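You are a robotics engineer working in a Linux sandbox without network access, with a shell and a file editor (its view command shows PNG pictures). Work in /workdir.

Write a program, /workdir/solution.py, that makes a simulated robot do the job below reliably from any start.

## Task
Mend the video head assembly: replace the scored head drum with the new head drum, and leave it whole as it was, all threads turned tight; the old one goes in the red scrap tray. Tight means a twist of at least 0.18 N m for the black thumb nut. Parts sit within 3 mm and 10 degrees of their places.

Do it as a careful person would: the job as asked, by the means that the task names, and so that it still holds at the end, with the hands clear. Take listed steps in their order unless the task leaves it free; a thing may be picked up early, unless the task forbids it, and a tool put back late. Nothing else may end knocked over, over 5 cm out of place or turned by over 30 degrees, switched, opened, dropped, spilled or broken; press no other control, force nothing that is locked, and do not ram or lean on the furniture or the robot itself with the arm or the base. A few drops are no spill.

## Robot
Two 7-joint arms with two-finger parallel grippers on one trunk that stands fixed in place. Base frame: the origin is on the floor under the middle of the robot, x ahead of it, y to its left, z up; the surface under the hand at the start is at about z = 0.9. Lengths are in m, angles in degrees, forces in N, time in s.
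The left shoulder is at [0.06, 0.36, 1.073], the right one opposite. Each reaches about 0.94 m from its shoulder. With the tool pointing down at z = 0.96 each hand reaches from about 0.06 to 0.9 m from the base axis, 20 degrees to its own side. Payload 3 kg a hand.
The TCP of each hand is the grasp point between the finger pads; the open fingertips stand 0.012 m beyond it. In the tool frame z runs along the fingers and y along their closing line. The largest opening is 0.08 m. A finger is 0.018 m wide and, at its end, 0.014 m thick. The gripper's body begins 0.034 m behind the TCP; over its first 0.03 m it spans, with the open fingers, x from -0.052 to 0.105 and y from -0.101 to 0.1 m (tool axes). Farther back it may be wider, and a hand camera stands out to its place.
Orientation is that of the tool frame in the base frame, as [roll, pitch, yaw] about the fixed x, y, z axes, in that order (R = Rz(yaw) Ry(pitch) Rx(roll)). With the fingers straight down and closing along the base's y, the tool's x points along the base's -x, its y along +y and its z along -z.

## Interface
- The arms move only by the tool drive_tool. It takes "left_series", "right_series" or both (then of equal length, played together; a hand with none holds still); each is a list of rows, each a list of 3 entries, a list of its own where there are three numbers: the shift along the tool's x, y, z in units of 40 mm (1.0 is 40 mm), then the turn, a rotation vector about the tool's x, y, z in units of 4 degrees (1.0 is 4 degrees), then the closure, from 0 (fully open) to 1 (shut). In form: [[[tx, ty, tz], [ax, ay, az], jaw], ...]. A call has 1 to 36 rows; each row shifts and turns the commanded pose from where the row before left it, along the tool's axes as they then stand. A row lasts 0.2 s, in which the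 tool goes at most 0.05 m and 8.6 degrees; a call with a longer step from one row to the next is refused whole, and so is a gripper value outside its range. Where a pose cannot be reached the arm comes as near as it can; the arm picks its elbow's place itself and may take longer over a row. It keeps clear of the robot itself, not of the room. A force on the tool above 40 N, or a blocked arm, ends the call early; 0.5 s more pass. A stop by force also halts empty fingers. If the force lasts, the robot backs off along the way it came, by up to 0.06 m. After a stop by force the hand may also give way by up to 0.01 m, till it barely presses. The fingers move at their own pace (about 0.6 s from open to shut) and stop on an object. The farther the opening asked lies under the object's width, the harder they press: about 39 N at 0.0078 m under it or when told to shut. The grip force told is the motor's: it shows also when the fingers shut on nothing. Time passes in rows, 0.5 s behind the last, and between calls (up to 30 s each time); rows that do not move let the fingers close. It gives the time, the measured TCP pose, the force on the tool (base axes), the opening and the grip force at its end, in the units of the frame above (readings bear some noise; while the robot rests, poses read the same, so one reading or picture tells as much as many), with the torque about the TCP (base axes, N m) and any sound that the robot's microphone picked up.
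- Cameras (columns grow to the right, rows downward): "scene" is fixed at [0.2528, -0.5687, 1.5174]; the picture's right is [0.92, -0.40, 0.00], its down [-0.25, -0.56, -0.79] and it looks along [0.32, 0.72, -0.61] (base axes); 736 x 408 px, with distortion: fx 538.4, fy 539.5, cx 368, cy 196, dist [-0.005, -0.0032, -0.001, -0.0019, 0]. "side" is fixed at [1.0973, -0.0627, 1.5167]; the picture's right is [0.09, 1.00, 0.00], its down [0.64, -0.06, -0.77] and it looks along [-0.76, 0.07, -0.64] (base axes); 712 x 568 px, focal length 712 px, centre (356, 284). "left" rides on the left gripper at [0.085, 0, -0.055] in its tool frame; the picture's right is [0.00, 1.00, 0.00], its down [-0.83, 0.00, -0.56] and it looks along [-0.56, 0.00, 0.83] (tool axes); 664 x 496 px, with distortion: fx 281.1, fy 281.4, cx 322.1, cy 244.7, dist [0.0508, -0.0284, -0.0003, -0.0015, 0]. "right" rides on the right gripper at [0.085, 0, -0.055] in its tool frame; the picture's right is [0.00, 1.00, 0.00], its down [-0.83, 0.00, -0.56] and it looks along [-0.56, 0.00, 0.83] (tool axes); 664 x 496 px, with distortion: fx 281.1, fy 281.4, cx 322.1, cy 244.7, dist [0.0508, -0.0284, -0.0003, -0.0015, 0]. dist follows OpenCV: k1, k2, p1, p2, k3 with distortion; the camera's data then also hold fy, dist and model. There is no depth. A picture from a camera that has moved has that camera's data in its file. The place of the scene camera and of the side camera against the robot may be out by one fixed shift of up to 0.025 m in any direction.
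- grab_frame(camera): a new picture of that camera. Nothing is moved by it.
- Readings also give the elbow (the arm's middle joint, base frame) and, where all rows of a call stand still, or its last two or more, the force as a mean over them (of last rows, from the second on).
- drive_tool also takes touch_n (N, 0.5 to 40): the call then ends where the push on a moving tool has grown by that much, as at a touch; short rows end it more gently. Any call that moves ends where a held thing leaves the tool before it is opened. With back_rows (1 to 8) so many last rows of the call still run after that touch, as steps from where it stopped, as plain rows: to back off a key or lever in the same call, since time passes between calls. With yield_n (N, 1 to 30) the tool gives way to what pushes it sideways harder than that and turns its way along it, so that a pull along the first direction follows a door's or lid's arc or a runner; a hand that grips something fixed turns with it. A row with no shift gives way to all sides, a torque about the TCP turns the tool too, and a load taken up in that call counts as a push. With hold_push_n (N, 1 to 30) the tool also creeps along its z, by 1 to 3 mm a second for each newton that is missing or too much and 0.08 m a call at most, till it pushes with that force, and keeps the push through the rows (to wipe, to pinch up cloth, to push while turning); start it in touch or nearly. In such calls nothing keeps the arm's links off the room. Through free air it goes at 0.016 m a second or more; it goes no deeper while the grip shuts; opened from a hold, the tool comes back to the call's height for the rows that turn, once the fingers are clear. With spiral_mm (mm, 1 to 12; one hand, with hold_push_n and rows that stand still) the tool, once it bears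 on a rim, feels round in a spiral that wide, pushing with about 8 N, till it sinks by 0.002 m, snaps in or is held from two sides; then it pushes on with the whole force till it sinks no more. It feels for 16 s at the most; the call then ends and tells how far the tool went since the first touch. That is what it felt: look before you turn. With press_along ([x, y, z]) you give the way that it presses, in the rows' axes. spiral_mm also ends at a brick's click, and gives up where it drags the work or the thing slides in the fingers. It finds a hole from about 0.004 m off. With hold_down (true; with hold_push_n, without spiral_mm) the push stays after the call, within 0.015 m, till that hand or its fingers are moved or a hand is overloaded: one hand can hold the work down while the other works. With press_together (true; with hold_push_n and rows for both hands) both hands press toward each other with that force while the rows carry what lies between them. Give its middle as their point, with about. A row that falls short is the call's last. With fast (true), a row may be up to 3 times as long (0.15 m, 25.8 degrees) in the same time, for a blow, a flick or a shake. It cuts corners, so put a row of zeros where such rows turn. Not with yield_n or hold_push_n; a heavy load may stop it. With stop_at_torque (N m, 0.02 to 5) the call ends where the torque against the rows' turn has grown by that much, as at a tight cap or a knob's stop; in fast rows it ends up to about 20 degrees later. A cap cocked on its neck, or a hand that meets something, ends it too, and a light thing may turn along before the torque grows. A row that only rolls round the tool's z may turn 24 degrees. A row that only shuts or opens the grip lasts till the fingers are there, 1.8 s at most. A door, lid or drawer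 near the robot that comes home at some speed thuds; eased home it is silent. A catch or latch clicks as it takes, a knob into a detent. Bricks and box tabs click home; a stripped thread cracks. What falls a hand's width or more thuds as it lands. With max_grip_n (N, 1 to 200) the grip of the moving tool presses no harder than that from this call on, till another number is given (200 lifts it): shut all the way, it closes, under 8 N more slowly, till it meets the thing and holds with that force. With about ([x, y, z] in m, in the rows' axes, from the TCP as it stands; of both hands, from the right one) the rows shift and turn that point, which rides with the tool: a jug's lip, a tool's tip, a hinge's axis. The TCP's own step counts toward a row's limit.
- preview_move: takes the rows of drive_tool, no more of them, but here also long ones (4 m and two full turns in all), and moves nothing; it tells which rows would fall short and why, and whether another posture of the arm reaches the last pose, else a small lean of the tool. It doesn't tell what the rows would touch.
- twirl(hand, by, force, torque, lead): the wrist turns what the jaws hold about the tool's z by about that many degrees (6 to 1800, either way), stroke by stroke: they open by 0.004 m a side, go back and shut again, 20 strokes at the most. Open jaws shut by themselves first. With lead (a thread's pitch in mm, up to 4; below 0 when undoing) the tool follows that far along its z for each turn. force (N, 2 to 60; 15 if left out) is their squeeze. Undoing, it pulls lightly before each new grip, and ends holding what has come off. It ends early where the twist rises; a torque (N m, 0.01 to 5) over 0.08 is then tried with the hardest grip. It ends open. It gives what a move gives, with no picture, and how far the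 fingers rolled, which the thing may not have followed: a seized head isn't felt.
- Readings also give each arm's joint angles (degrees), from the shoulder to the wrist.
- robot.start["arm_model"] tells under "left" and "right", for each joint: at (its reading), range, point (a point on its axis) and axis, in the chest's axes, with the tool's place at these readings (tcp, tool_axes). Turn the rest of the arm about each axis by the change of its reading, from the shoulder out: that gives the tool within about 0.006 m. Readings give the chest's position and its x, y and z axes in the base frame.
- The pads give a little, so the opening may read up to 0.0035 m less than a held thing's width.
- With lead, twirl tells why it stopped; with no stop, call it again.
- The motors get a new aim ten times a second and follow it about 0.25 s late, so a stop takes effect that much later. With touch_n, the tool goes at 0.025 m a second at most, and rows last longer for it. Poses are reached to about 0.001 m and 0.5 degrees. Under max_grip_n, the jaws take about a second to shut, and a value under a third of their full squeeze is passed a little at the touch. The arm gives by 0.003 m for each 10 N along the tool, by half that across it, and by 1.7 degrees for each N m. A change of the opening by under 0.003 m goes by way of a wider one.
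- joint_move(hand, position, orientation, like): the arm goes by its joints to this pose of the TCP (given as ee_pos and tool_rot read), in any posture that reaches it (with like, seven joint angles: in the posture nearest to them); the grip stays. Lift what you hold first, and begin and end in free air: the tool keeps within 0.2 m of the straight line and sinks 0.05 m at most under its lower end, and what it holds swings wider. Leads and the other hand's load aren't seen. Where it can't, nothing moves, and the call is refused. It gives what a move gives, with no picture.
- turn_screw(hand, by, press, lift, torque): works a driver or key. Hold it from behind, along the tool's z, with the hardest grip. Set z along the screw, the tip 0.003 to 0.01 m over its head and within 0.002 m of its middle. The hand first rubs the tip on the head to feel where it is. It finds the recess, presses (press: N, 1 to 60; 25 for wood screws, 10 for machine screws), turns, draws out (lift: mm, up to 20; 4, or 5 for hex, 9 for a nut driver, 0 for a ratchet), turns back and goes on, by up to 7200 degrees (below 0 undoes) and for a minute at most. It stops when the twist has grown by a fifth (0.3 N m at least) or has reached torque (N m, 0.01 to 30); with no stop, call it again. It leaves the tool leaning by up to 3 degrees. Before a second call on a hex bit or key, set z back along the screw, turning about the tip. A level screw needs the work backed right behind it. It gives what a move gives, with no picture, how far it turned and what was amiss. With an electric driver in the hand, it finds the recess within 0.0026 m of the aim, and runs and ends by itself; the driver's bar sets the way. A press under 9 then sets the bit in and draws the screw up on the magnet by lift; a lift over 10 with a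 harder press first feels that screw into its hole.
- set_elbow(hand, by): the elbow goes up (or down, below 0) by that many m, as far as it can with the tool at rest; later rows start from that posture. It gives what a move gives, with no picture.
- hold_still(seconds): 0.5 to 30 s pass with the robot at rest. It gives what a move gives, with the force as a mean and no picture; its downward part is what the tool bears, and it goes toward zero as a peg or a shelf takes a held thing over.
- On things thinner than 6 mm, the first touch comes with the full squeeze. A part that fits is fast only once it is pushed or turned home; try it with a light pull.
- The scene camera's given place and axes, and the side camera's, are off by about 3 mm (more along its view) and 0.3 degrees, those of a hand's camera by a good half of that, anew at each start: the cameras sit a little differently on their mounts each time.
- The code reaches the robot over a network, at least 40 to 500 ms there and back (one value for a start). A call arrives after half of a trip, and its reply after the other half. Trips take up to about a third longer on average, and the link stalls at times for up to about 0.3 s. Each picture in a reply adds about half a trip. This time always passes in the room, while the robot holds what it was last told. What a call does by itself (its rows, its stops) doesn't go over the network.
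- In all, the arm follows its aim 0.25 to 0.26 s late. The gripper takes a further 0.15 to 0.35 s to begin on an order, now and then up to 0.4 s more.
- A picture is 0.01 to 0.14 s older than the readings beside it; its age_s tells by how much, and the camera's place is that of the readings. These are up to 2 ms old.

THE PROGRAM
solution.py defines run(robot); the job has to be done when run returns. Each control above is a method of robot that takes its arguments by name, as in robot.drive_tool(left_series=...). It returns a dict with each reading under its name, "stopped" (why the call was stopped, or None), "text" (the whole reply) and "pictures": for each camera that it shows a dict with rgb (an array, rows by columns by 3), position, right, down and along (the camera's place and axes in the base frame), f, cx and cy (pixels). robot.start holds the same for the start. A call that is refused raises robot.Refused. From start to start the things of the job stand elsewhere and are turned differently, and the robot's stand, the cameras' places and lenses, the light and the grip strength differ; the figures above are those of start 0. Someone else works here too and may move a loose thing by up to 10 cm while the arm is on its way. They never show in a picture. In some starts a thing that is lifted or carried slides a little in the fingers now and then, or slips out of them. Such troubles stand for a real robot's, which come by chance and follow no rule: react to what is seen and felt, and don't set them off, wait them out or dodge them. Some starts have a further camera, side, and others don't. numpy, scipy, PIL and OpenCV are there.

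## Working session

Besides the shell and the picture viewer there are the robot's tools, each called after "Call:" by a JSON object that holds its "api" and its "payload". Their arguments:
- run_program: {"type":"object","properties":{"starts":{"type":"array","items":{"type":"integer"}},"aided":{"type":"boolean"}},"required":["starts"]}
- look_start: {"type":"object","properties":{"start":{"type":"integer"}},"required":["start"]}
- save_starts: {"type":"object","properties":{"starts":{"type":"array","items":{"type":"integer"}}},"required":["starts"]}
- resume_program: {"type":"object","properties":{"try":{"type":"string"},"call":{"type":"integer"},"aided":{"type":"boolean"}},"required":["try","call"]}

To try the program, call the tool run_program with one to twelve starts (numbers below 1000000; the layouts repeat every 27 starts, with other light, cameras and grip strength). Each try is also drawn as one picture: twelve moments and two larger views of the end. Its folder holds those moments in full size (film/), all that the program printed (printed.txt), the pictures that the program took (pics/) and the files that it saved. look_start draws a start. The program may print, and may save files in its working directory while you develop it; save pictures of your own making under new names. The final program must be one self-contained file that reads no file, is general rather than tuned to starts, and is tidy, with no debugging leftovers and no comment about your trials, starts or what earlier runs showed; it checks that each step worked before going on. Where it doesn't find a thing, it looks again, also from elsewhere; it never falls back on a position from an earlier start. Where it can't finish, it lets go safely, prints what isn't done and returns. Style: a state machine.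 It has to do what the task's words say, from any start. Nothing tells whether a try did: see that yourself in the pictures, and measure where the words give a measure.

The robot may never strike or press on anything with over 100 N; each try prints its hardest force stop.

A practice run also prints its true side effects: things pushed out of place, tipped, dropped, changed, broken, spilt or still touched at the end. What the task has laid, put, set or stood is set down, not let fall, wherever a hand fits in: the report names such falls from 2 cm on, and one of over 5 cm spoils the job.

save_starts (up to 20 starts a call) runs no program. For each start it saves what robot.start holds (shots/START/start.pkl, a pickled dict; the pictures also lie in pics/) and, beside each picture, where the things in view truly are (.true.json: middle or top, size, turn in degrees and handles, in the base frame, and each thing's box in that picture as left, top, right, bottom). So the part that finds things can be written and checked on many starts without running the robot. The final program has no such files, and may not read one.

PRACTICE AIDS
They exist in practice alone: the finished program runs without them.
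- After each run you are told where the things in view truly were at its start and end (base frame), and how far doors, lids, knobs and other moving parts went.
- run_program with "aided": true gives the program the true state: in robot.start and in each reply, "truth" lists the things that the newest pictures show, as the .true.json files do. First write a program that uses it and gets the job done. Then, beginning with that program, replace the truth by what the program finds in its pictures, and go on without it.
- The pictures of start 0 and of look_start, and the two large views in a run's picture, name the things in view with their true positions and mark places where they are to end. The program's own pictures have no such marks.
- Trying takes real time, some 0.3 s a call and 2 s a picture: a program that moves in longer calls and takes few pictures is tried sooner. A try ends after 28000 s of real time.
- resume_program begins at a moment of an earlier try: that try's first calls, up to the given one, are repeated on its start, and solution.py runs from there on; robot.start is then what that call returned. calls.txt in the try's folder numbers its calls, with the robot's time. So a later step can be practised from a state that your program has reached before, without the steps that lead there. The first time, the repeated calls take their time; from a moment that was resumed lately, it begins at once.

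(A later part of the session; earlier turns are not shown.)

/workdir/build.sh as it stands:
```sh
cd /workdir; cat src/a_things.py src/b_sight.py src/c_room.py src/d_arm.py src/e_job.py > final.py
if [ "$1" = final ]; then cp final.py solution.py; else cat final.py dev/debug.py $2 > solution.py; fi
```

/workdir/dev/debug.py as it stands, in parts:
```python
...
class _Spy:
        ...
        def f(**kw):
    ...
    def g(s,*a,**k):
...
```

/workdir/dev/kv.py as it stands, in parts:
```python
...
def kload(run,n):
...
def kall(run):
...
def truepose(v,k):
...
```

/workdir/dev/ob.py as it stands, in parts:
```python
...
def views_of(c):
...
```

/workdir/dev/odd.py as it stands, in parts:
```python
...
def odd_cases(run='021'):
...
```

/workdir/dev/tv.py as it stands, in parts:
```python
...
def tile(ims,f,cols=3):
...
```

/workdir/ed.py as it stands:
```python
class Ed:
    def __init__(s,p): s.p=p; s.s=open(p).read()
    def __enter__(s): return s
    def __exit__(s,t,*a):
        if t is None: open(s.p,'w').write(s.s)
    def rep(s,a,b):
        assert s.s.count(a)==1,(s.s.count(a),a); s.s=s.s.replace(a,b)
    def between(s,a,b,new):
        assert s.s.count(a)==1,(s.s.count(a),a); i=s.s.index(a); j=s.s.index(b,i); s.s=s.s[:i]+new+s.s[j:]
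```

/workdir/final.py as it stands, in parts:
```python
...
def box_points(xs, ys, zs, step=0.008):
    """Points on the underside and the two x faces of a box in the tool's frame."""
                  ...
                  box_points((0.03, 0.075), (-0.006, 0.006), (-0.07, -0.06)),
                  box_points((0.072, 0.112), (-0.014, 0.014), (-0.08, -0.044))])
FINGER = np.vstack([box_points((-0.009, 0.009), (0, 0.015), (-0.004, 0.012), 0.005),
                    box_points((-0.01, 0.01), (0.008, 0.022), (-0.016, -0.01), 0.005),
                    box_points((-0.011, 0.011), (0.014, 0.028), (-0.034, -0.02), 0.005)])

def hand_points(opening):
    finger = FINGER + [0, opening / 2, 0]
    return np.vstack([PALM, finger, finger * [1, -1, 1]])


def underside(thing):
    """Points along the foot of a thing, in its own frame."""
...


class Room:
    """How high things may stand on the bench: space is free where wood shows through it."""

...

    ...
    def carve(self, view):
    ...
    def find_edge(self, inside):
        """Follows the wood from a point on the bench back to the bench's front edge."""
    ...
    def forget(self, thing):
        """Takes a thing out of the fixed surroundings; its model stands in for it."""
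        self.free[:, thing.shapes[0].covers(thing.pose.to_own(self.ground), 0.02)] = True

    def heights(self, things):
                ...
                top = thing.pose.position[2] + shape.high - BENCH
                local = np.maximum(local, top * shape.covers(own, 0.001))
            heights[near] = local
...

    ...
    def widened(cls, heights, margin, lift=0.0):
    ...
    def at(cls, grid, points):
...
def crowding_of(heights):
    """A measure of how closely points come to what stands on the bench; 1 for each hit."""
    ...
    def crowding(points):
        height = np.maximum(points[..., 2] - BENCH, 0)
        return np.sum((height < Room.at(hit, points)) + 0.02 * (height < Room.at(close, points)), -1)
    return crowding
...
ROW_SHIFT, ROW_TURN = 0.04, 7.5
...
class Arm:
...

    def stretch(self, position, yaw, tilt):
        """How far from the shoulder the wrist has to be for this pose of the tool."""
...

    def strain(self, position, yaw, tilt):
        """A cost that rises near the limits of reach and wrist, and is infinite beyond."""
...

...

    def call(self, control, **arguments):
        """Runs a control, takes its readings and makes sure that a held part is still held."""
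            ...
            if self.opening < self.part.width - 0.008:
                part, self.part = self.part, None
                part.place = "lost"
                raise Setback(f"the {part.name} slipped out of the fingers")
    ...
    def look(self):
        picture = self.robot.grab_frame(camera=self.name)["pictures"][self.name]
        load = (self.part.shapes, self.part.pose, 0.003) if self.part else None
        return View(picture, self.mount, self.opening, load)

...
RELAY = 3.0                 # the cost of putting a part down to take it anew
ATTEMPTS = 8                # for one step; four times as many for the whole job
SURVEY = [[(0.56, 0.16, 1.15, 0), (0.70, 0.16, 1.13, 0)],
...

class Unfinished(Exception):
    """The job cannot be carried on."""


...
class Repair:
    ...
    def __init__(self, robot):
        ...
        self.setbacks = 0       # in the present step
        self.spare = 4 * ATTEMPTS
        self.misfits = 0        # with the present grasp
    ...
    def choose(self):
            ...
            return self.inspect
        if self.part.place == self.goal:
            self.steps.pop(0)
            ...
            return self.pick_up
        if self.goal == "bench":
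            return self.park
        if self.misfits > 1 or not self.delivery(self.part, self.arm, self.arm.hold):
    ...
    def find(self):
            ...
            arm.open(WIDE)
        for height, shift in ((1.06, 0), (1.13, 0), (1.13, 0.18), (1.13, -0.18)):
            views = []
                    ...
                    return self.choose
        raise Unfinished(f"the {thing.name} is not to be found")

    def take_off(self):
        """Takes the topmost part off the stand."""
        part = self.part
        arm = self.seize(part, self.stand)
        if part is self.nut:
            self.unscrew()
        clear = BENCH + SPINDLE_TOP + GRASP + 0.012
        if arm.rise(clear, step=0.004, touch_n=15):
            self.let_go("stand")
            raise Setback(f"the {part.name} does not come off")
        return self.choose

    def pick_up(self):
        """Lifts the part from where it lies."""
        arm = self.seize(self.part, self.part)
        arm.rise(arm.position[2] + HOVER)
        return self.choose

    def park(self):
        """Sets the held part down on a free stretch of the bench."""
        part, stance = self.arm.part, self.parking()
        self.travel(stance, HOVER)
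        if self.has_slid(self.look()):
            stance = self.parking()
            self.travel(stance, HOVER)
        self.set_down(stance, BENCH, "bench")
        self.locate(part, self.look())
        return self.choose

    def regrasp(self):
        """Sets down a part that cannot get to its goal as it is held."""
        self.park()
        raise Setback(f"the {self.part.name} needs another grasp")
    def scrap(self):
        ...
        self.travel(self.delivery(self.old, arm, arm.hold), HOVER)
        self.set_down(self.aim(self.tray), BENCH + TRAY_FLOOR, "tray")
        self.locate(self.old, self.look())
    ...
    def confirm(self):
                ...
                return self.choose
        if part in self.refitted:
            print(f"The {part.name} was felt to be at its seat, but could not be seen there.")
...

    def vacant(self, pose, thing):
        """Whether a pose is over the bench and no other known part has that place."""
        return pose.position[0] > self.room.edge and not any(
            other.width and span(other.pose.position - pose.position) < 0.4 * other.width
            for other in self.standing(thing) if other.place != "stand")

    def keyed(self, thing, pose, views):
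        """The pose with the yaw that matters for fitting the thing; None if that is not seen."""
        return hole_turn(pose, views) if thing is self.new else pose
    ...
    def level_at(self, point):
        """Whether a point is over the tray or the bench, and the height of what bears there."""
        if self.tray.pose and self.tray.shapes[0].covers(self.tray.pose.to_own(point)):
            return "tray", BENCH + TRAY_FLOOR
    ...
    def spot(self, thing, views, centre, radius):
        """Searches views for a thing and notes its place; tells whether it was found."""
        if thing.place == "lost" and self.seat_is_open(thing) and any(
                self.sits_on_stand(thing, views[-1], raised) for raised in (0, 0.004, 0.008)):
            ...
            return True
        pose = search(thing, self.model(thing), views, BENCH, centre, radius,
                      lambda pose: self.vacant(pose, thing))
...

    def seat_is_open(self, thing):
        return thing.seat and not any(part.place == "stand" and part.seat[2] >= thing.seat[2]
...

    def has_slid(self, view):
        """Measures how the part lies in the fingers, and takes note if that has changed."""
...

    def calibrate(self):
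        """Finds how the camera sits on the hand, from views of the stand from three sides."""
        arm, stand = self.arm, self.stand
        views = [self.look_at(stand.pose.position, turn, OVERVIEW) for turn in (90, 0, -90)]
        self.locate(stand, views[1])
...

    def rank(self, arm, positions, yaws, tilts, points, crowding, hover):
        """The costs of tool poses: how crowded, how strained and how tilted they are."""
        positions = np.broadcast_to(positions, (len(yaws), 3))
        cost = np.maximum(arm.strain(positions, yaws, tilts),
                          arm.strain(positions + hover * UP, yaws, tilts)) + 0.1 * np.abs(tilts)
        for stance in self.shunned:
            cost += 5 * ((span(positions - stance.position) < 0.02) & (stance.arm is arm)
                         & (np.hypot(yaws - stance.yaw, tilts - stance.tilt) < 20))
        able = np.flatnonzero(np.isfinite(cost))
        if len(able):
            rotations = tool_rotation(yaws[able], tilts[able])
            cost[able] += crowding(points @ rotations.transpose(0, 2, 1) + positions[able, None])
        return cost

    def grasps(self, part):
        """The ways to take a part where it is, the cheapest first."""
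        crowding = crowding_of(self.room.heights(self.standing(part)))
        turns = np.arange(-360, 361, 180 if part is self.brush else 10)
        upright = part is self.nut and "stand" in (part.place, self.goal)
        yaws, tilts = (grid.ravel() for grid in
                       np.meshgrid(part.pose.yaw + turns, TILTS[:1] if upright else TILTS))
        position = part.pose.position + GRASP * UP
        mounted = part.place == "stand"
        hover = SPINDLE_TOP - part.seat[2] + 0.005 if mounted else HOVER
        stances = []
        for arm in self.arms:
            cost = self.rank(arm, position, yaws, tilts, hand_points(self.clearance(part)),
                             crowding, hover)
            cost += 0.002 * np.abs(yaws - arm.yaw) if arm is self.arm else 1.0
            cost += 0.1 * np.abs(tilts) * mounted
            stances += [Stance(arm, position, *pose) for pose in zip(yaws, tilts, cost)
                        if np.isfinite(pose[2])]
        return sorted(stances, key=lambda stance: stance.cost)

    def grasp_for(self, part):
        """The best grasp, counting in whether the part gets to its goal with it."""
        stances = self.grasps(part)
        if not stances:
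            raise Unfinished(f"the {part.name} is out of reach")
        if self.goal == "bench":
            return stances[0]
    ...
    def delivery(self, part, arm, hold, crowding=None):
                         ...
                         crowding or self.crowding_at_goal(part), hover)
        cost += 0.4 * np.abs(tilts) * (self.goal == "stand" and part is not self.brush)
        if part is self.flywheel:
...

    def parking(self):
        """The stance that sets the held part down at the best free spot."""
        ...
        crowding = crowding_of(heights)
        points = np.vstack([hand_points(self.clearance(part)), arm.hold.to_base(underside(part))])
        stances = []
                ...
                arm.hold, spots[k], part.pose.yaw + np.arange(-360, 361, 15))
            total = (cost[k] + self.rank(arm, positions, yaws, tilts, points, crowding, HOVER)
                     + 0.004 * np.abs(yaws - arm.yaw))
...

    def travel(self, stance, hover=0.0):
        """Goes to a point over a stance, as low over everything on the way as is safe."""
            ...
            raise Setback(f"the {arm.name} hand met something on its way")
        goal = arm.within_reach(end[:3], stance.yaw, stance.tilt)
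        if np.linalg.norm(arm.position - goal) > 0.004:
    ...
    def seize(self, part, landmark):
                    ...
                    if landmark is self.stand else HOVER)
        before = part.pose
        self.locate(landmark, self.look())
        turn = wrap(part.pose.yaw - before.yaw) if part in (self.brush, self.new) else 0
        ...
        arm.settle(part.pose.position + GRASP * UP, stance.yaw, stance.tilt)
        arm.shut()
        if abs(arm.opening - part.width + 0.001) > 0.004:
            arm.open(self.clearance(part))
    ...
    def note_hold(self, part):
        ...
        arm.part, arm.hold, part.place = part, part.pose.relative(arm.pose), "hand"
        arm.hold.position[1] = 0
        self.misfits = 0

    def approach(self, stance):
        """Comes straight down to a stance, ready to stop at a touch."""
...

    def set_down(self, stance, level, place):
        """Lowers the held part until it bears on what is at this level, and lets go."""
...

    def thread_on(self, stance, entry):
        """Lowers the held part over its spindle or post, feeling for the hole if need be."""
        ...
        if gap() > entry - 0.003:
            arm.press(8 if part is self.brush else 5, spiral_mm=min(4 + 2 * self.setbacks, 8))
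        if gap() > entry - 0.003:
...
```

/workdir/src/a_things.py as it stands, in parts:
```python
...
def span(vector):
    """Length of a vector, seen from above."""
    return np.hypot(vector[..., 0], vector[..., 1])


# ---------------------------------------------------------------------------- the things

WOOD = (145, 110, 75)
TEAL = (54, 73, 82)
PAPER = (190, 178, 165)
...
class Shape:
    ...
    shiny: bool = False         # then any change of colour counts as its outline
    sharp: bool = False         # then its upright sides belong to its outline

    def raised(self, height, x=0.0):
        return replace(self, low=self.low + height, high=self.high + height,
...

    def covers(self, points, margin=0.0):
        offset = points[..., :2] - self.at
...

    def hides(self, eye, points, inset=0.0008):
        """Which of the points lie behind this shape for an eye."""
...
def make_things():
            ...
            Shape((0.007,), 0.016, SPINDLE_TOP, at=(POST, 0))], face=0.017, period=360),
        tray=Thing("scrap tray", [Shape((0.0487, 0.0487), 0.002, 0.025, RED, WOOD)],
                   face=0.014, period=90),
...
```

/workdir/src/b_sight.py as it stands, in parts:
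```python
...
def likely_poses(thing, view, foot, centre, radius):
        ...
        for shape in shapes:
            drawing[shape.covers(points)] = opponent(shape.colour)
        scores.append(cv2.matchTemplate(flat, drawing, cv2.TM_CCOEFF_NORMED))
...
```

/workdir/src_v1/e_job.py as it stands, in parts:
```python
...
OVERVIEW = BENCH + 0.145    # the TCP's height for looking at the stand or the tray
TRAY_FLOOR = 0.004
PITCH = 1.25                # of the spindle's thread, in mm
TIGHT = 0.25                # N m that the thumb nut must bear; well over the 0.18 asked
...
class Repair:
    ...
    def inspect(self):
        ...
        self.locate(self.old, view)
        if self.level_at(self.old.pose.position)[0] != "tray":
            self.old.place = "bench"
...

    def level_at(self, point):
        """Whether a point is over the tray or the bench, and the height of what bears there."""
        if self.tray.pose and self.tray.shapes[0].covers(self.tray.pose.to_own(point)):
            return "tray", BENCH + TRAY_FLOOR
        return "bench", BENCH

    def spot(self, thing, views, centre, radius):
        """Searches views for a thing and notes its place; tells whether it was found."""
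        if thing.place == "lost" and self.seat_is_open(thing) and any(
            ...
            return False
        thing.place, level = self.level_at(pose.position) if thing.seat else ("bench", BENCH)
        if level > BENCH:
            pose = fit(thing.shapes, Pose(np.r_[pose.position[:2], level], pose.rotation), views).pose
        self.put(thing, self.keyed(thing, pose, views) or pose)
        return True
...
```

```bash
cd /workdir && python3 - <<'EOF'
from ed import Ed
with Ed('src/a_things.py') as e:
    e.rep('''    sharp: bool = False         # then its upright sides belong to its outline
''','''    sharp: bool = False         # then its upright sides belong to its outline
    wall: float = 1.0           # its thickness, if it is hollow
''')
    e.between("    def covers(self","    def hides(",'''    def beyond(self, points):
        """How far points lie outside its outline; below 0 inside."""
        offset = points[..., :2] - self.at
        if len(self.size) == 1:
            return span(offset) - self.size[0]
        return np.max(np.abs(offset) - self.size, axis=-1)

''')
    e.rep("0.002, 0.025, RED, WOOD)]","0.002, 0.025, RED, WOOD, wall=0.004)]")
with Ed('src/b_sight.py') as e:
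    e.rep("drawing[shape.covers(points)]","drawing[shape.beyond(points) <= 0]")
with Ed('src/c_room.py') as e:
    e.rep('''                  box_points((0.072, 0.112), (-0.014, 0.014), (-0.08, -0.044))])''','''                  box_points((0.072, 0.112), (-0.014, 0.014), (-0.08, -0.044)),
                  box_points((-0.048, 0.048), (-0.04, 0.04), (-0.22, -0.1), 0.025)])''')
    e.rep('''

def hand_points''','''
WRIST = np.array([0.09 * turned(yaw) @ [np.sin(slope), 0, -np.cos(slope)]
                  for yaw in range(0, 360, 30) for slope in (0.3, 0.7, 1.2)])


def hand_points''')
    e.between("def underside(","class Room","")
    e.rep("thing.shapes[0].covers(thing.pose.to_own(self.ground), 0.02)] = True",'''thing.shapes[0].beyond(thing.pose.to_own(self.ground)) < 0.02] = True

    def block(self, point):
        """Notes that something low was felt at a point."""
        self.free[:3, span(self.ground - point) < 0.04] = False''')
    e.rep('''                local = np.maximum(local, top * shape.covers(own, 0.001))''','''                beyond = shape.beyond(own)
                local = np.maximum(local, top * ((beyond < 0.001) & (beyond > -shape.wall)))''')
    e.rep('''        height = np.maximum(points[..., 2] - BENCH, 0)
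        return np.sum((height < Room.at(hit, points)) + 0.02 * (height < Room.at(close, points)), -1)''','''        height = points[..., 2] - BENCH
        hits, misses = (np.sum(height < Room.at(grid, points), axis=-1) for grid in (hit, close))
        return hits + 0.02 * misses''')
with Ed('src/d_arm.py') as e:
    e.between("    def stretch(self","    def strain(",'''    def wrist(self, position, yaw, tilt):
        """Where the wrist has to be for this pose of the tool."""
        along = tool_rotation(yaw, tilt)[..., 2]
        flange = position - 0.207 * along
        outward = np.cross(np.cross(along, flange - self.shoulder), along)
        return flange - 0.088 * outward / np.linalg.norm(outward, axis=-1, keepdims=True)

    def stretch(self, position, yaw, tilt):
        return np.linalg.norm(self.wrist(position, yaw, tilt) - self.shoulder, axis=-1)

    def body(self, points, positions, yaws, tilts):
        """For each pose of the tool: where points that ride with it are, and the wrist's hull."""
        riding = points @ tool_rotation(yaws, tilts).transpose(0, 2, 1) + positions[:, None]
        return np.hstack([riding, self.wrist(positions, yaws, tilts)[:, None] + WRIST])

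''')
    e.rep('''    def call(self, control''','''    def load(self):
        """Points on what it holds, in the tool's frame."""
        return self.hold.to_base(self.part.hull) if self.part else np.zeros((0, 3))

    def call(self, control''')
    e.rep('''        load = (self.part.shapes, self.part.pose, 0.003) if self.part else None
        return View(picture, self.mount, self.opening, load)''','''        screen = (self.part.shapes, self.part.pose, 0.003) if self.part else None
        return View(picture, self.mount, self.opening, screen)''')
with Ed('src/e_job.py') as e:
    e.rep("ATTEMPTS = 8                # for one step; four times as many for the whole job","ATTEMPTS = 14               # for one step; three times as many for the whole job")
    e.rep("self.spare = 4 * ATTEMPTS","self.spare = 3 * ATTEMPTS")
    e.rep('''

class Unfinished''','''
SEARCH = [(0, 0, 1.06), (0, 0, 1.14), (0, 0.22, 1.14), (0, -0.22, 1.14), (0.2, 0, 1.12)]


class Unfinished''')
    e.rep("if self.part.place == self.goal:","if self.part.place == self.goal and not self.part.askew:")
    e.rep('''        if self.goal == "bench":
            return self.park''','''        if self.goal == "bench" or self.part.askew:
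            return self.park''')
    e.between("        for height, shift in ((1.06","        raise Unfinished(f\"the {thing.name} is not to",'''        if thing.seat and not arm.calibrated:
            self.calibrate()
        for x, y, height in SEARCH:
            centre = np.r_[last[:2] + (x, y), height]
            if (self.trace(thing, centre) if thing.seat
                    else self.spot(thing, self.look_around(centre), centre, 0.35)):
                return self.choose
''')
    e.between("    def take_off(self):","    def regrasp(",'''    def take_off(self):
        """Takes the topmost part off the stand."""
        self.seize(self.part, self.stand)
        if self.part is self.nut:
            self.unscrew()
        self.draw_up(BENCH + SPINDLE_TOP + GRASP + 0.01)
        return self.choose

    def pick_up(self):
        """Lifts the part from where it lies."""
        arm = self.seize(self.part, self.part)
        if self.part.askew:
            self.draw_up(arm.position[2] + HOVER)
        else:
            arm.rise(arm.position[2] + HOVER)
        return self.choose

    def park(self):
        """Sets the held part down on a free stretch of the bench, as upright as can be."""
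        part, stance = self.arm.part, self.parking()
        self.travel(stance, HOVER)
        if not part.askew and self.has_slid(self.look()):
            stance = self.parking()
            self.travel(stance, HOVER)
        self.set_down(stance, "bench")
        if part.askew:
            part.place = "lost"
            raise Setback(f"the {part.name} lay askew and needs another look")
        self.locate(part, self.look())
        return self.choose

''')
    e.rep('''self.set_down(self.aim(self.tray), BENCH + TRAY_FLOOR, "tray")''','''self.set_down(self.aim(self.tray), "tray")''')
    e.between("        part = self.part\n        for turn in (None","        if part in self.refitted",'''        part, views = self.part, []
        for turn in (None, -90, 90):
            views.append(self.look_at(self.stand.pose.position, turn, OVERVIEW) if turn else self.look())
            self.locate(self.stand, views[-1])
            if self.sits_on_stand(part, views):
                return self.choose
''')
    e.between("    def vacant(self","    def keyed(",'''    def vacant(self, pose, thing):
        """Whether a pose is over the bench and no other known part has that place."""
        middle = pose.to_base(thing.middle)
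        return middle[0] > self.room.edge and not any(
            np.linalg.norm(other.pose.to_base(other.middle) - middle) < 0.011
            for other in self.standing(thing) if thing.seat and other.seat)

''')
    e.rep("self.tray.shapes[0].covers(self.tray.pose.to_own(point)):","self.tray.shapes[0].beyond(self.tray.pose.to_own(point)) < 0:")
    e.between('''        if thing.place == "lost" and self.seat_is_open''',"        pose = search(thing, self.model(thing), views, BENCH, centre","")
    e.rep('''        """Searches views for a thing and notes its place; tells whether it was found."""''','''        """Searches views for an upright thing and notes its place; tells whether it was found."""''')
    e.between("    def seat_is_open(","    def has_slid(",'''    def trace(self, part, centre):
        """Searches around a point for a part that may have fallen; tells whether it was found."""
        roof = Room.widened(self.room.heights(self.standing()), 0.03) + 0.04
        hull = part.hull

        def allowed(pose):
            return pose.to_base(hull)[:, 2].min() > BENCH - 0.004 and self.vacant(pose, part)

        for radius in (0.3, 0.04):
            views = self.look_around(centre)
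            for view in views:
                view.screen = view.screen or (self.model(self.stand)[2:], self.stand.pose, 0)
            near = span(self.room.ground - centre) < radius
            spots = np.vstack([self.room.ground[near & (height < roof)] + height * UP
                               for height in np.arange(0.006, 0.115, 0.005)])
            match = search_fallen(part, views, spots, allowed)
            if not match:
                return False
            middle = match.pose.to_base(part.middle)
            if match.share > (PLAIN if radius > 0.1 else 0.58) and span(middle - centre) < 0.04:
                self.note_lie(part, match, views)
                return True
            centre = middle + 0.14 * UP
        return False

    def note_lie(self, part, match, views):
        """Notes how a found part lies: on its spindle or post, flat and upright, or askew."""
        middle = match.pose.to_base(part.middle)
        offset = middle - self.seat(part).to_base(part.middle)
        if span(offset) < 0.005 and abs(offset[2] - 0.004) < 0.009:
            if self.steps and self.goal == "stand":
                self.steps.insert(0, (part, "bench"))
            part.place, part.pose, part.askew = "stand", self.seat(part), False
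            return
        upright = Pose.upright([*middle[:2], self.level_at(middle)[1]], match.pose.yaw)
        upended = upright.turned_about(part.height / 2 * UP, np.diag([1, -1, -1]))
        flat = max((fit(part.shapes, pose, views, reaches=(5, 3, 2)) for pose in (upright, upended)),
                   key=lambda match: match.support)
        lies_flat = flat.found > 0.92 * match.found and flat.share > match.share - 0.07
        part.pose = (flat if lies_flat else match).pose
        if part.reversible and part.pose.lean > 90:
            part.turn_over()
        part.place, part.askew = "bench", not lies_flat or part.pose.lean > 90
        if not part.askew:
            part.pose = self.keyed(part, part.pose, views) or part.pose

    def sits_on_stand(self, part, views):
        seat = self.seat(part)
        match = fit(part.shapes, seat, views, RAISED)
        return (match.share > CONVINCING
                and np.linalg.norm(match.pose.position - seat.position) < 0.003
                and (part is not self.brush or abs(wrap(match.pose.yaw - seat.yaw)) < 6))

''')
    e.rep('''    def calibrate(self):''','''    def look_around(self, point):
        """Views from three sides, with the tool at a point."""
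        first = 90 if self.arm.side * (self.arm.yaw - self.arm.bearing(point)) > 0 else -90
        return [self.look_at(point, turn, point[2]) for turn in (first, 0, -first)]

    def calibrate(self):''')
    e.rep("[self.look_at(stand.pose.position, turn, OVERVIEW) for turn in (90, 0, -90)]","self.look_around(np.r_[stand.pose.position[:2], OVERVIEW])")
    e.between("    def rank(self","    def grasp_for(",'''    def rank(self, arm, positions, yaws, tilts, points, crowding, hover):
        """The costs of tool poses: how crowded and how strained they are."""
        positions = np.broadcast_to(positions, (len(yaws), 3))
        cost = np.maximum(arm.strain(positions, yaws, tilts),
                          arm.strain(positions + hover * UP, yaws, tilts))
        for stance in self.shunned:
            cost += 5 * ((span(positions - stance.position) < 0.02) & (stance.arm is arm)
                         & (np.hypot(yaws - stance.yaw, tilts - stance.tilt) < 20))
        able = np.flatnonzero(np.isfinite(cost))
        for first in range(0, len(able), 1000):
            some = able[first:first + 1000]
            cost[some] += crowding(arm.body(points, positions[some], yaws[some], tilts[some]))
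        return cost

    def upright_grasps(self, part):
        """Positions, yaws, tilts and costs of the tool for taking a part that stands upright."""
        turns = np.arange(-360, 361, 180 if part is self.brush else 10)
        upright = part is self.nut and "stand" in (part.place, self.goal)
        yaws, tilts = grid(part.pose.yaw + turns, TILTS[:1] if upright else TILTS)
        positions = np.tile(part.pose.position + GRASP * UP, (len(yaws), 1))
        return positions, yaws, tilts, np.abs(tilts) * (0.2 if part.place == "stand" else 0.1)

    def righting_grasps(self, part):
        """The same for a part that lies askew: the more a tilt of the hand rights it, the better."""
        yaws, tilts, asides, lifts = grid(range(-360, 361, 6), range(-55, 31, 5),
                                          (0, -0.0045, 0.0045), np.arange(0, 0.012, 0.002))
        middle, tools = part.pose.to_base(part.middle), tool_rotation(yaws, tilts)
        positions = middle + lifts[:, None] * UP + asides[:, None] * np.cross(tools[..., 1], UP)
        closing = np.abs(tools[..., 1] @ part.pose.rotation)
        skew = np.sqrt(np.abs(1 - closing.max(axis=1) ** 2)) if part.period else closing[:, 2]
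        gripped = np.einsum("ni,nij->nj", middle - positions, tools)
        tips = positions[:, 2] + (FINGER @ tools[:, 2].T).min(axis=0)
        able = ((skew < skew.min() + 0.1) & (np.abs(gripped[:, 0]) < 0.0088)
                & (tips > self.level_at(middle)[1] + 0.001))
        positions, yaws, tilts, tools = positions[able], yaws[able], tilts[able], tools[able]
        x, y, z = np.moveaxis((part.pose.to_base(part.hull) - positions[:, None]) @ tools, 2, 0)
        in_the_way = (np.abs(x) < 0.0105) & (np.abs(y) > part.width / 2 + 0.004) & (z < 0.0135)
        up = part.pose.rotation[:, 2] @ tools
        highest = (up @ tool_rotation(0, np.arange(-55, 31, 5))[:, 2].T).max(axis=1)
        lean = np.degrees(np.arccos(np.clip(highest, -1, 1)))
        cost = (0.05 * np.maximum(lean, 15) + 0.005 * np.abs(tilts) + 5 * skew[able]
                + 60 * np.linalg.norm(gripped[able], axis=1)
                + 10 * np.any(in_the_way | (z < -0.031), axis=1))
        return positions, yaws, tilts, cost

    def grasps(self, part):
        """The ways to take a part where it is, the cheapest first."""
        crowding = crowding_of(self.room.heights(self.standing(part)))
        *poses, own = self.righting_grasps(part) if part.askew else self.upright_grasps(part)
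        hover = SPINDLE_TOP - part.seat[2] + 0.005 if part.place == "stand" else HOVER
        stances = []
        for arm in self.arms:
            cost = own + self.rank(arm, *poses, hand_points(self.clearance(part)), crowding, hover)
            cost += 0.002 * np.abs(poses[1] - arm.yaw) if arm is self.arm else 1.0
            stances += [Stance(arm, *pose) for pose in zip(*poses, cost) if np.isfinite(pose[-1])]
        return sorted(stances, key=lambda stance: stance.cost)

''')
    e.rep('''        if self.goal == "bench":
            return stances[0]''','''        if self.goal == "bench" or part.askew:
            return stances[0]''')
    e.rep('''        cost += 0.4 * np.abs(tilts) * (self.goal == "stand" and part is not self.brush)''','''        cost += np.abs(tilts) * (0.5 if self.goal == "stand" and part is not self.brush else 0.1)''')
    e.rep('''    def parking(self):''','''    def landing(self):
        """Where the bench is, in the tool's frame, when the held part is set down as nearly
        upright as the hand allows."""
        arm = self.arm
        tools = tool_rotation(0, np.arange(-65, 36))
        ups = tools[:, 2].T
        leans = np.degrees(np.arccos(np.clip(arm.hold.rotation[:, 2] @ ups, -1, 1)))
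        load, hand = ((points @ ups).min(axis=0) for points in (arm.load(), hand_points(0)))
        best = np.argmin(leans + 1000 * np.maximum(load - hand, 0))
        tool = Pose(np.zeros(3), tools[best])
        middle = tool.carrying(arm.hold).to_base(arm.part.middle)
        return Pose.upright([*middle[:2], min(load[best], hand[best])]).relative(tool)

    def parking(self):''')
    e.between("        points = np.vstack([hand_points(self.clearance(part)), arm.hold.to_base(underside","            total = (cost[k]",'''        points = np.vstack([hand_points(self.clearance(part)), arm.load()])
        landing, headings = self.landing(), arm.yaw + np.arange(-360, 361, 15)
        stances = []
        for k in np.argsort(cost)[:80]:
            positions, yaws, tilts = self.stances_for(landing, spots[k] + 0.001 * UP, headings)
''')
    e.between("    def travel(self","        goal = arm.within_reach(end",'''    def route(self, arm, corners, end, roof):
        """Tool poses (x, y, z, yaw, tilt) by way of corners, as low over everything as is safe."""
        start = np.r_[arm.position, arm.yaw, arm.tilt]
        corners = np.array([start[:2], *corners, end[:2]])
        gone = np.cumsum(np.r_[0, span(np.diff(corners, axis=0)) + 1e-6])
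        count = int(max(gone[-1] / 0.016, span(end[3:] - start[3:]) / ROW_TURN)) + 2
        way = np.linspace(start, end, count)
        for axis in (0, 1):
            way[:, axis] = np.interp(np.linspace(0, gone[-1], count), gone, corners[:, axis])
        points = np.vstack([hand_points(arm.opening), arm.load()])
        points = arm.body(points, way[:, :3], way[:, 3], way[:, 4])
        needed = way[:, 2] + np.max(BENCH + Room.at(roof, points) - points[..., 2], axis=1)
        needed = np.maximum(needed, BENCH + GRASP + HOVER)
        needed[[0, -1]] = np.maximum(needed[[0, -1]], way[[0, -1], 2])
        needed = np.maximum(needed, np.maximum(np.r_[needed[1:], 0], np.r_[0, needed[:-1]]))
        way[:, 2] = np.minimum(np.maximum.accumulate(needed),
                               np.maximum.accumulate(needed[::-1])[::-1])
        way[:, 2] = np.maximum(way[:, 2], min(start[2], end[2]))
        return way

    def exposure(self, arm, way):
        """A cost for carrying a part along a route: high up, far, or near the bench's edge."""
        steps = np.r_[0, span(np.diff(way, axis=0))]
        beyond = arm.stretch(way[:, :3], way[:, 3], way[:, 4]) > REACH
        return steps @ (way[:, 2] - BENCH - 0.055 + 0.05 * (way[:, 0] < self.room.edge + 0.08) + beyond)

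    def travel(self, stance, hover=0.0):
        """Goes to a point over a stance; with a part, around what is tall rather than over it."""
        arm = stance.arm
        end = np.r_[stance.position + hover * UP, stance.yaw, stance.tilt]
        margins = (0.02, 0.012) if arm.part else (0.028, 0.018)
        roof = Room.widened(self.room.heights(self.standing()), *margins)
        detours = [[self.stand.pose.to_base(turned(angle)[:, 0] * radius)[:2]]
                   for radius in (0.09, 0.13) for angle in range(0, 360, 30) if arm.part]
        way = min((self.route(arm, corners, end, roof) for corners in [[]] + detours),
                  key=lambda way: self.exposure(arm, way))
        arm.rise(way[0, 2], step=0.03)
        poses = [(arm.within_reach(pose[:3], *pose[3:]), *pose[3:]) for pose in way[1:]]
        if arm.drive(arm.rows(poses)):
            raise Setback(f"the {arm.name} hand met something on its way")
''')
    e.between("        before = part.pose\n        self.locate(landmark","        arm.shut()\n        if abs(arm.opening",'''        if part.askew:
            part.place = "lost"
            self.approach(stance)
        else:
            stance = self.approach_by_sight(stance, part, landmark)
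        arm.settle(stance.position, stance.yaw, stance.tilt)
''')
    e.rep('''        arm.hold.position[1] = 0
''','''        arm.hold.position[1] -= arm.hold.to_base(part.middle)[1]
''')
    e.rep('''    def approach(self, stance):''','''    def approach_by_sight(self, stance, part, landmark):
        """Comes down to a part; gives the stance as the views on the way have corrected it."""
        before = part.pose
        self.locate(landmark, self.look())
        turn = wrap(part.pose.yaw - before.yaw) if part in (self.brush, self.new) else 0
        if abs(turn) > 12:
            raise Setback(f"the {part.name} has turned")
        stance = replace(stance, position=part.pose.position + GRASP * UP, yaw=stance.yaw + turn)
        self.approach(stance)
        if landmark is part and self.setbacks % 4 < 3:
            try:
                self.locate(part, self.look())
            except Setback:
                stance.arm.rise(stance.position[2] + HOVER)
                raise
        return replace(stance, position=part.pose.position + GRASP * UP)

    def approach(self, stance):''')
    e.between("    def set_down(self","    def thread_on(",'''    def draw_up(self, height):
        """Lifts the held part slowly to a height, and lets go if it is held fast."""
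        if self.arm.rise(height, step=0.004, touch_n=15):
            self.let_go("lost" if self.part.askew else "stand")
            raise Setback(f"the {self.part.name} does not come off")

    def set_down(self, stance, place):
        """Lowers the held part until it bears on the bench or in the tray, and lets go."""
        arm, part = self.arm, self.arm.part
        arm.settle(np.r_[stance.position[:2], arm.position[2]], stance.yaw, stance.tilt, 0.002)
        touched = arm.move(stance.position + 0.008 * UP, step=0.005, touch_n=4)
        touched = touched or arm.move(stance.position - 0.009 * UP, step=0.002, touch_n=3)
        early = arm.position[2] - stance.position[2] > 0.006 + 0.002 * len(self.shunned)
        if early or not touched:
            self.shunned.append(stance)
            if place == "bench":
                self.room.block(stance.position)
            arm.rise(stance.position[2] + HOVER)
            raise Setback(f"the {part.name} does not come to rest there")
        foot = part.pose.position
        part.pose = Pose.upright([*foot[:2], self.level_at(foot)[1]], part.pose.yaw)
        self.let_go(place)

    def let_go(self, place):
        arm, part = self.arm, self.arm.part or self.part
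        arm.open(part.width + 0.012)
        part.place = place
        if place == "stand":
            part.pose = self.seat(part)
        if part.askew:
            arm.move(arm.pose.to_base([0, 0, -0.025]), step=0.005)
        arm.rise(BENCH + 0.135 if place == "stand" else arm.position[2] + HOVER, step=0.012)

''')
    e.rep("spiral_mm=min(4 + 2 * self.setbacks, 8)","spiral_mm=min(4 + 2 * self.misfits, 8)")
with Ed('src/a_things.py') as e:
    e.rep('''    return np.hypot(vector[..., 0], vector[..., 1])
''','''    return np.hypot(vector[..., 0], vector[..., 1])


def grid(*values):
    """All combinations of the values, one flat array for each."""
    return [axis.ravel() for axis in np.meshgrid(*values)]
''')
EOF
sh build.sh; grep -n "covers\|underside\|seat_is_open" final.py; cat dev/t3.py
```

```text
624:    """Points on the underside and the two x faces of a box in the tool's frame."""
exec(open('dev/tv.py').read()); exec(open('final.py').read())
class Fake:
    Refused=KeyError
for s in (1,4,6,26):
    M={h:np.zeros(6) for h in SIDE}
    V=[loadview(f'runs/013_start{s}/x_s{k}{h}.pkl',M) for k in (0,1) for h in 'lr']
    f=Fake(); f.start=V[-1].r; j=Repair(f); it=iter([V[:2],V[2:]])
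    def lwb(*a):
        vs=next(it)
        for v in vs: j.room.carve(v)
        return vs
    j.look_with_both=lwb; t0=time.time(); j.survey(); print(s,'survey',round(time.time()-t0,1),'edge',j.room.edge)
    for k,t in (('stand',j.stand),('tray',j.tray),('new',j.new)):
        x=tr(V,k); print('  ',k,(t.pose.position-x['centre'])[:2]*1000,round(wrap(t.pose.yaw-x['yaw'],t.period or 360),1))
    for fn in sorted(glob.glob(f'runs/013_start{s}/x_c*.pkl')): j.room.carve(loadview(fn,M))
    while j.steps:
        p=j.part; t0=time.time(); g=j.grasp_for(p); a=j.arm=g.arm
        a.readings.update({a.name+'_ee_pos':g.position,a.name+'_tool_rot':Rotation.from_matrix(g.pose.rotation).as_euler('xyz',degrees=True),a.name+'_joint angles':[0]*6+[a.side*(g.yaw-a.bearing(g.position))]})
        j.note_hold(p); d=j.delivery(p,a,a.hold) if j.goal!='bench' else None; e=d or j.parking()
        p.pose=e.pose.carrying(a.hold); p.place=j.goal if d else 'bench'; a.part=None
        print(f'   {p.name:12s} {a.name} yaw {g.yaw:.0f} tilt {g.tilt} cost {g.cost:.2f} -> {p.place} {e.position*1000} yaw {e.yaw:.0f} cost {e.cost:.2f}  {time.time()-t0:.1f}s')
        if p is j.new and p.place=='stand' or p is j.old and p.place=='tray':pass
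        if p is j.flywheel and p.place=='bench': H=j.room.heights(j.standing())
        if p.place==j.goal: j.steps.pop(0)
    globals().setdefault('ims',[]).append(cv2.applyColorMap(cv2.resize(np.uint8(np.sqrt(H/0.11)*255)[::-1,::-1],None,fx=2.3,fy=2.3,interpolation=0),cv2.COLORMAP_TURBO))
tile(ims,'v/a.png',2)
```

```bash
cd /workdir && python3 - <<'EOF'
from ed import Ed
with Ed('src/e_job.py') as e:
    e.rep("spiral_mm=min(4 + 2 * self.misfits, 8)","spiral_mm=min(4 + 2 * self.setbacks, 8)")
    e.between("    def exposure(","    def travel(",'''    def exposure(self, arm, way, roof):
        """A cost for carrying a part far, high up, over other things or by the bench's edge."""
        risk = (way[:, 2] - BENCH - 0.045 + 0.02 * (Room.at(roof, way) > 0)
                + 0.05 * (way[:, 0] < self.room.edge + 0.08)
                + (arm.stretch(way[:, :3], way[:, 3], way[:, 4]) > REACH))
        return span(np.diff(way, axis=0)) @ risk[1:]

''')
    e.rep("self.exposure(arm, way))","self.exposure(arm, way, roof))")
    e.rep('''        for x, y, height in SEARCH:
            centre = np.r_[last[:2] + (x, y), height]
            if (self.trace(thing, centre) if thing.seat''','''        ruled_out = []
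        for x, y, height in SEARCH:
            centre = np.r_[last[:2] + (x, y), height]
            if (self.trace(thing, centre, ruled_out) if thing.seat''')
    e.rep("def trace(self, part, centre):","def trace(self, part, centre, ruled_out):")
    e.rep('''            return pose.to_base(hull)[:, 2].min() > BENCH - 0.004 and self.vacant(pose, part)
''','''            return (pose.to_base(hull)[:, 2].min() > BENCH - 0.004 and self.vacant(pose, part)
                    and all(span(pose.to_base(part.middle) - point) > 0.015 for point in ruled_out))
''')
    e.rep('''            if not match:
                return False
            middle''','''            if not match:
                break
            middle''')
    e.rep('''            centre = middle + 0.14 * UP
        return False''','''            centre = middle + 0.14 * UP
        if radius < 0.1:
            ruled_out.append(centre)
        return False''')
EOF
sh build.sh; cat > dev/t28.py <<'EOF'
# offline: trace + grasp plan + landing on the drop dataset
exec(open('dev/ob.py').read())
from multiprocessing import Pool
cv2.setNumThreads(1)
class Fake: Refused=KeyError
def setpose(a,g):
    a.readings.update({a.name+'_ee_pos':g.position,a.name+'_tool_rot':Rotation.from_matrix(g.pose.rotation).as_euler('xyz',degrees=True),a.name+'_joint angles':[0]*6+[a.side*(g.yaw-a.bearing(g.position))]})
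def job_of(c):
    vs,x,T=views_of(c); f=Fake(); f.start=vs[0].r; j=Repair(f)
    for k in T:
        t=getattr(j,k); t.place,t.pose=T[k].place,T[k].pose
        if k!=c['key'] and t.seat and t.place!='stand':
            p=next(filter(None,(truepose(v,k) for v in vs)),None)
            if p and p.tilt<5: t.pose=p; t.place='bench'
    for n in kall(c['run']):
        if n<=c['ns'][-1]: j.room.carve(kload(c['run'],n)) if n<25 or n>c['ns'][0]-20 else None
    for t in (j.stand,j.tray): j.room.forget(t)
    j.room.find_edge(j.stand.pose.position)
    j.arm=[a for a in j.arms if a.name==vs[0].hand][0]
    p=getattr(j,c['key']); p.place='lost'; j.steps=[(p,'bench')]
    it=iter([vs[:3],vs]); j.look_around=lambda c:next(it)
    return j,p,vs,x
def one(c):
    j,p,vs,x=job_of(c)
    if not x: return ''
    out=f"{c['run'][-2:]} {c['key']:8s} {x['tilt']:3d} z={c['at'][2]:3.0f}"
    if not j.trace(p,vs[0].tool.position,[]): return out+' NONE'
    e=np.linalg.norm(p.pose.to_base(CEN[c['key']])-x['centre'])*1000
    out+=f" e={e:.1f} lean={p.pose.lean:3.0f} {p.place} askew={int(p.askew)}"
    if p.askew:
        t0=time.time(); g=j.grasp_for(p); a=j.arm=g.arm; setpose(a,g); j.note_hold(p)
        off=(g.position-p.pose.to_base(p.middle))*1000
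        s=j.parking(); q=s.pose.carrying(a.hold)
        out+=f" | {a.name[0]} yaw={g.yaw-a.bearing(g.position):.0f} tilt={g.tilt} off={off} c={g.cost:.1f} -> yaw={s.yaw-a.bearing(s.position):.0f} tilt={s.tilt:.0f} c={s.cost:.1f} lean={q.lean:.0f} drop={(q.to_base(p.hull)[:,2].min()-BENCH)*1000:.0f} t={time.time()-t0:.0f}"
    return out
if __name__=='__main__':
    cs=sorted([c for c in odd_cases() if c['odd'] and (len(sys.argv)<2 or c['key'] in sys.argv[1:])],key=lambda c:c['key'])
    with Pool(2) as p:
        for o in p.imap(one,cs): print(o,flush=True)
EOF
OMP_NUM_THREADS=1 timeout 570 python3 dev/t28.py brush nut
```

```text
11 brush     90 z= 10 e=1.1 lean= 96 bench askew=1 | l yaw=-155 tilt=-15 off=[-4.5  0.5 10. ] c=5.4 -> yaw=-147 tilt=-54 c=0.6 lean=57 drop=2 t=1
12 brush    180 z= 10 e=0.2 lean=180 bench askew=1 | l yaw=-48 tilt=30 off=[-2.2  3.9 10. ] c=5.9 -> yaw=-54 tilt=-52 c=0.6 lean=98 drop=2 t=1
13 brush      0 z= 93 e=2.5 lean=  0 stand askew=0
13 brush     90 z= 10 e=0.9 lean= 90 bench askew=1 | l yaw=-23 tilt=-25 off=[-3.3  3.  10. ] c=3.0 -> yaw=-31 tilt=29 c=0.5 lean=36 drop=1 t=1
14 brush    180 z= 10 e=0.4 lean=180 bench askew=1 | r yaw=-32 tilt=30 off=[ 0.  0. 10.] c=5.7 -> yaw=94 tilt=-49 c=1.2 lean=101 drop=2 t=1
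15 brush     90 z= 33 e=1.3 lean= 89 bench askew=1 | l yaw=-116 tilt=-25 off=[ 0.  0. 10.] c=14.1 -> yaw=-115 tilt=31 c=0.7 lean=34 drop=2 t=1
16 brush      7 z= 14 e=1.3 lean=  5 bench askew=1 | l yaw=104 tilt=-45 off=[ 0.9  4.4 10. ] c=4.6 -> yaw=79 tilt=-40 c=0.6 lean=1 drop=1 t=1
19 brush      0 z= 93 e=2.0 lean=  0 stand askew=0
19 brush     90 z= 10 e=1.0 lean= 91 bench askew=1 | l yaw=-143 tilt=30 off=[-4.4 -0.9  8. ] c=1.9 -> yaw=-157 tilt=-49 c=0.8 lean=12 drop=7 t=1
20 brush    161 z= 20 e=0.8 lean=161 bench askew=1 | l yaw=-163 tilt=-15 off=[ 4.5 -0.5  4. ] c=7.0 -> yaw=-166 tilt=28 c=0.9 lean=118 drop=2 t=1
12 nut      180 z=  7 e=1.0 lean=180 bench askew=1 | l yaw=-123 tilt=15 off=[ 0.  0. 10.] c=6.4 -> yaw=-137 tilt=-52 c=0.7 lean=113 drop=2 t=1
13 nut      180 z=  7 e=1.3 lean=180 bench askew=1 | l yaw=-91 tilt=15 off=[ 0.  0. 10.] c=6.3 -> yaw=-106 tilt=-52 c=0.8 lean=113 drop=2 t=1
14 nut      180 z=  7 e=2.4 lean=171 bench askew=1 | r yaw=52 tilt=5 off=[ 0.  0. 10.] c=6.3 -> yaw=94 tilt=-53 c=0.8 lean=113 drop=1 t=0
15 nut      180 z= 25 e=2.3 lean= 38 bench askew=1 | l yaw=-181 tilt=-45 off=[-4.1  1.8 10. ] c=12.1 -> yaw=-157 tilt=-7 c=0.8 lean=1 drop=1 t=1
16 nut      117 z= 76 e=0.8 lean=119 bench askew=1 | l yaw=-67 tilt=30 off=[0.5 4.5 6. ] c=3.1 -> yaw=-96 tilt=-51 c=0.7 lean=38 drop=1 t=1
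17 nut        0 z= 25 e=1.5 lean= 45 bench askew=1 | r yaw=-11 tilt=30 off=[-4.3 -1.4 10. ] c=14.0 -> yaw=-9 tilt=-15 c=0.7 lean=6 drop=1 t=1
18 nut      180 z= 25 e=3.7 lean=149 bench askew=1 | l yaw=65 tilt=-15 off=[ 3.6  2.6 10. ] c=13.7 -> yaw=58 tilt=-53 c=0.8 lean=111 drop=1 t=1
19 nut      180 z=  7 e=0.8 lean=180 bench askew=1 | r yaw=75 tilt=-15 off=[ 0.  0. 10.] c=25.0 -> yaw=35 tilt=31 c=0.8 lean=134 drop=2 t=1
20 nut      164 z= 10 e=1.6 lean=132 bench askew=1 | l yaw=-105 tilt=10 off=[ 2.6  3.6 10. ] c=29.3 -> yaw=-149 tilt=-56 c=0.9 lean=66 drop=2 t=1
```

```bash
cd /workdir && python3 - <<'EOF'
from ed import Ed
with Ed('src/e_job.py') as e:
    e.rep("np.arange(0, 0.012, 0.002))","np.arange(0, 0.013, 0.002))")
    e.between("    def level_at(","    def spot(",'''    def level_at(self, point):
        """The height of what bears a part at a point: the tray, the stand's plate or the bench."""
        for thing, floor in ((self.tray, TRAY_FLOOR), (self.stand, PLATE)):
            if thing.shapes[0].beyond(thing.pose.to_own(point)) < 0:
                return BENCH + floor
        return BENCH

''')
    e.rep('''if self.level_at(self.old.pose.position)[0] != "tray":''','''if self.level_at(self.old.pose.position) != BENCH + TRAY_FLOOR:''')
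    e.rep('''        thing.place, level = self.level_at(pose.position) if thing.seat else ("bench", BENCH)
        if level > BENCH:
            pose = fit(thing.shapes, Pose(np.r_[pose.position[:2], level], pose.rotation), views).pose
''','''        if thing.seat and self.tray.pose and self.level_at(pose.position) == BENCH + TRAY_FLOOR:
            pose = fit(thing.shapes, Pose(pose.position + TRAY_FLOOR * UP, pose.rotation), views).pose
        if thing.place == "lost":
            thing.place = "bench"
''')
    e.rep('''        upright = Pose.upright([*middle[:2], self.level_at(middle)[1]], match.pose.yaw)
''','''        level = self.level_at(middle)
        upright = Pose.upright([*middle[:2], level], match.pose.yaw)
''')
    e.rep('''        lies_flat = flat.found > 0.92 * match.found and flat.share > match.share - 0.07
''','''        lies_flat = flat.found > 0.88 * match.found and flat.share > match.share - 0.1
''')
    e.rep('''        part.place, part.askew = "bench", not lies_flat or part.pose.lean > 90
''','''        part.place = "bench"
        part.askew = not lies_flat or part.pose.lean > 90 or level == BENCH + PLATE
''')
    e.rep("self.level_at(middle)[1] + 0.001","self.level_at(middle) + 0.001")
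    e.rep("self.level_at(foot)[1]]","self.level_at(foot)]")
    e.rep("TRAY_FLOOR = 0.004\n","TRAY_FLOOR, PLATE = 0.004, 0.018\n")
EOF
sh build.sh; (OMP_NUM_THREADS=1 timeout 570 python3 dev/t28.py nut flywheel new)
```

```text
11 flywheel 180 z=  6 e=0.1 lean=  0 bench askew=0
12 flywheel 153 z= 15 e=1.6 lean= 27 bench askew=1 | l yaw=-157 tilt=10 off=[4.5 0.5 4. ] c=2.2 -> yaw=-168 tilt=-17 c=0.7 lean=1 drop=3 t=1
14 flywheel   0 z= 72 e=0.6 lean=  0 stand askew=0
15 flywheel  45 z= 19 e=3.9 lean= 42 bench askew=1 | l yaw=-57 tilt=25 off=[-0.9  4.4 12. ] c=3.1 -> yaw=-69 tilt=-17 c=0.7 lean=1 drop=1 t=1
16 flywheel  52 z= 86 e=1.0 lean= 49 bench askew=1 | l yaw=-71 tilt=-10 off=[0. 0. 0.] c=1.1 -> yaw=-86 tilt=28 c=0.5 lean=11 drop=6 t=1
17 flywheel  90 z= 21 e=0.4 lean= 89 bench askew=1 | r yaw=-39 tilt=20 off=[-4.5  0.5  0. ] c=1.4 -> yaw=-52 tilt=-51 c=1.4 lean=18 drop=1 t=1
18 flywheel 180 z=  6 e=0.7 lean=  0 bench askew=0
19 flywheel  42 z= 84 e=1.3 lean= 39 bench askew=1 | l yaw=-38 tilt=0 off=[0. 0. 0.] c=0.8 -> yaw=-53 tilt=28 c=1.8 lean=11 drop=6 t=2
20 flywheel  90 z= 39 e=0.9 lean= 88 bench askew=1 | l yaw=-57 tilt=15 off=[-0.5  4.5 10. ] c=9.1 -> yaw=-80 tilt=-54 c=0.9 lean=19 drop=1 t=1
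11 new        0 z=100 e=1.0 lean=  0 bench askew=1 | l yaw=-42 tilt=0 off=[0. 0. 0.] c=0.9 -> yaw=-57 tilt=-0 c=0.7 lean=0 drop=5 t=4
13 new      163 z= 15 e=1.2 lean=164 bench askew=1 | l yaw=11 tilt=15 off=[0. 0. 0.] c=5.0 -> yaw=-5 tilt=-65 c=0.9 lean=84 drop=5 t=2
14 new      148 z= 21 e=0.9 lean=148 bench askew=1 | l yaw=-123 tilt=20 off=[-4.1 -1.8 12. ] c=5.8 -> yaw=-133 tilt=-60 c=1.7 lean=68 drop=2 t=2
15 new       26 z= 19 e=1.2 lean= 28 bench askew=1 | l yaw=-72 tilt=30 off=[ 0.   4.5 12. ] c=20.9 -> yaw=-85 tilt=2 c=0.8 lean=5 drop=1 t=1
16 new       90 z= 28 e=0.5 lean= 89 bench askew=1 | l yaw=-154 tilt=-30 off=[-4.5 -0.5  0. ] c=5.0 -> yaw=-159 tilt=-59 c=0.6 lean=60 drop=1 t=1
17 new       24 z= 19 e=0.8 lean= 25 bench askew=1 | l yaw=-77 tilt=15 off=[0.9 4.4 2. ] c=2.2 -> yaw=-80 tilt=-9 c=0.8 lean=7 drop=1 t=1
19 new      180 z=  8 e=0.9 lean=180 bench askew=1 | l yaw=24 tilt=30 off=[-4.5  0.5 10. ] c=6.3 -> yaw=42 tilt=-65 c=1.9 lean=85 drop=1 t=4
12 nut      180 z=  7 e=1.0 lean=180 bench askew=1 | l yaw=-87 tilt=25 off=[ 0.9  4.4 12. ] c=6.3 -> yaw=-115 tilt=-54 c=0.8 lean=101 drop=1 t=3
13 nut      180 z=  7 e=1.3 lean=180 bench askew=1 | l yaw=-97 tilt=25 off=[ 0.  0. 12.] c=6.3 -> yaw=-112 tilt=-51 c=0.8 lean=104 drop=2 t=2
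14 nut      180 z=  7 e=1.1 lean=180 bench askew=1 | r yaw=-20 tilt=25 off=[ 0.  0. 12.] c=5.9 -> yaw=82 tilt=-51 c=1.1 lean=104 drop=2 t=2
15 nut      180 z= 25 e=0.7 lean=180 bench askew=1 | l yaw=-181 tilt=-45 off=[-4.1  1.8 12. ] c=16.6 -> yaw=-166 tilt=31 c=0.9 lean=104 drop=1 t=1
16 nut      117 z= 76 e=0.8 lean=119 bench askew=1 | l yaw=-67 tilt=30 off=[0.5 4.5 6. ] c=3.1 -> yaw=-96 tilt=-51 c=0.7 lean=38 drop=1 t=1
17 nut        0 z= 25 e=0.4 lean=  0 bench askew=1 | r yaw=-65 tilt=20 off=[ 0.  0. 12.] c=1.7 -> yaw=-63 tilt=20 c=0.7 lean=0 drop=1 t=3
18 nut      180 z= 25 e=3.7 lean=149 bench askew=1 | l yaw=65 tilt=-15 off=[ 3.6  2.6 12. ] c=13.6 -> yaw=58 tilt=-54 c=0.8 lean=110 drop=1 t=1
19 nut      180 z=  7 e=0.8 lean=180 bench askew=1 | r yaw=75 tilt=-25 off=[ 0.  0. 12.] c=12.4 -> yaw=35 tilt=31 c=0.8 lean=124 drop=1 t=2
20 nut      164 z= 10 e=1.6 lean=132 bench askew=1 | l yaw=-105 tilt=-5 off=[ 2.6  3.6 12. ] c=23.7 -> yaw=-149 tilt=-58 c=0.9 lean=79 drop=2 t=2
```

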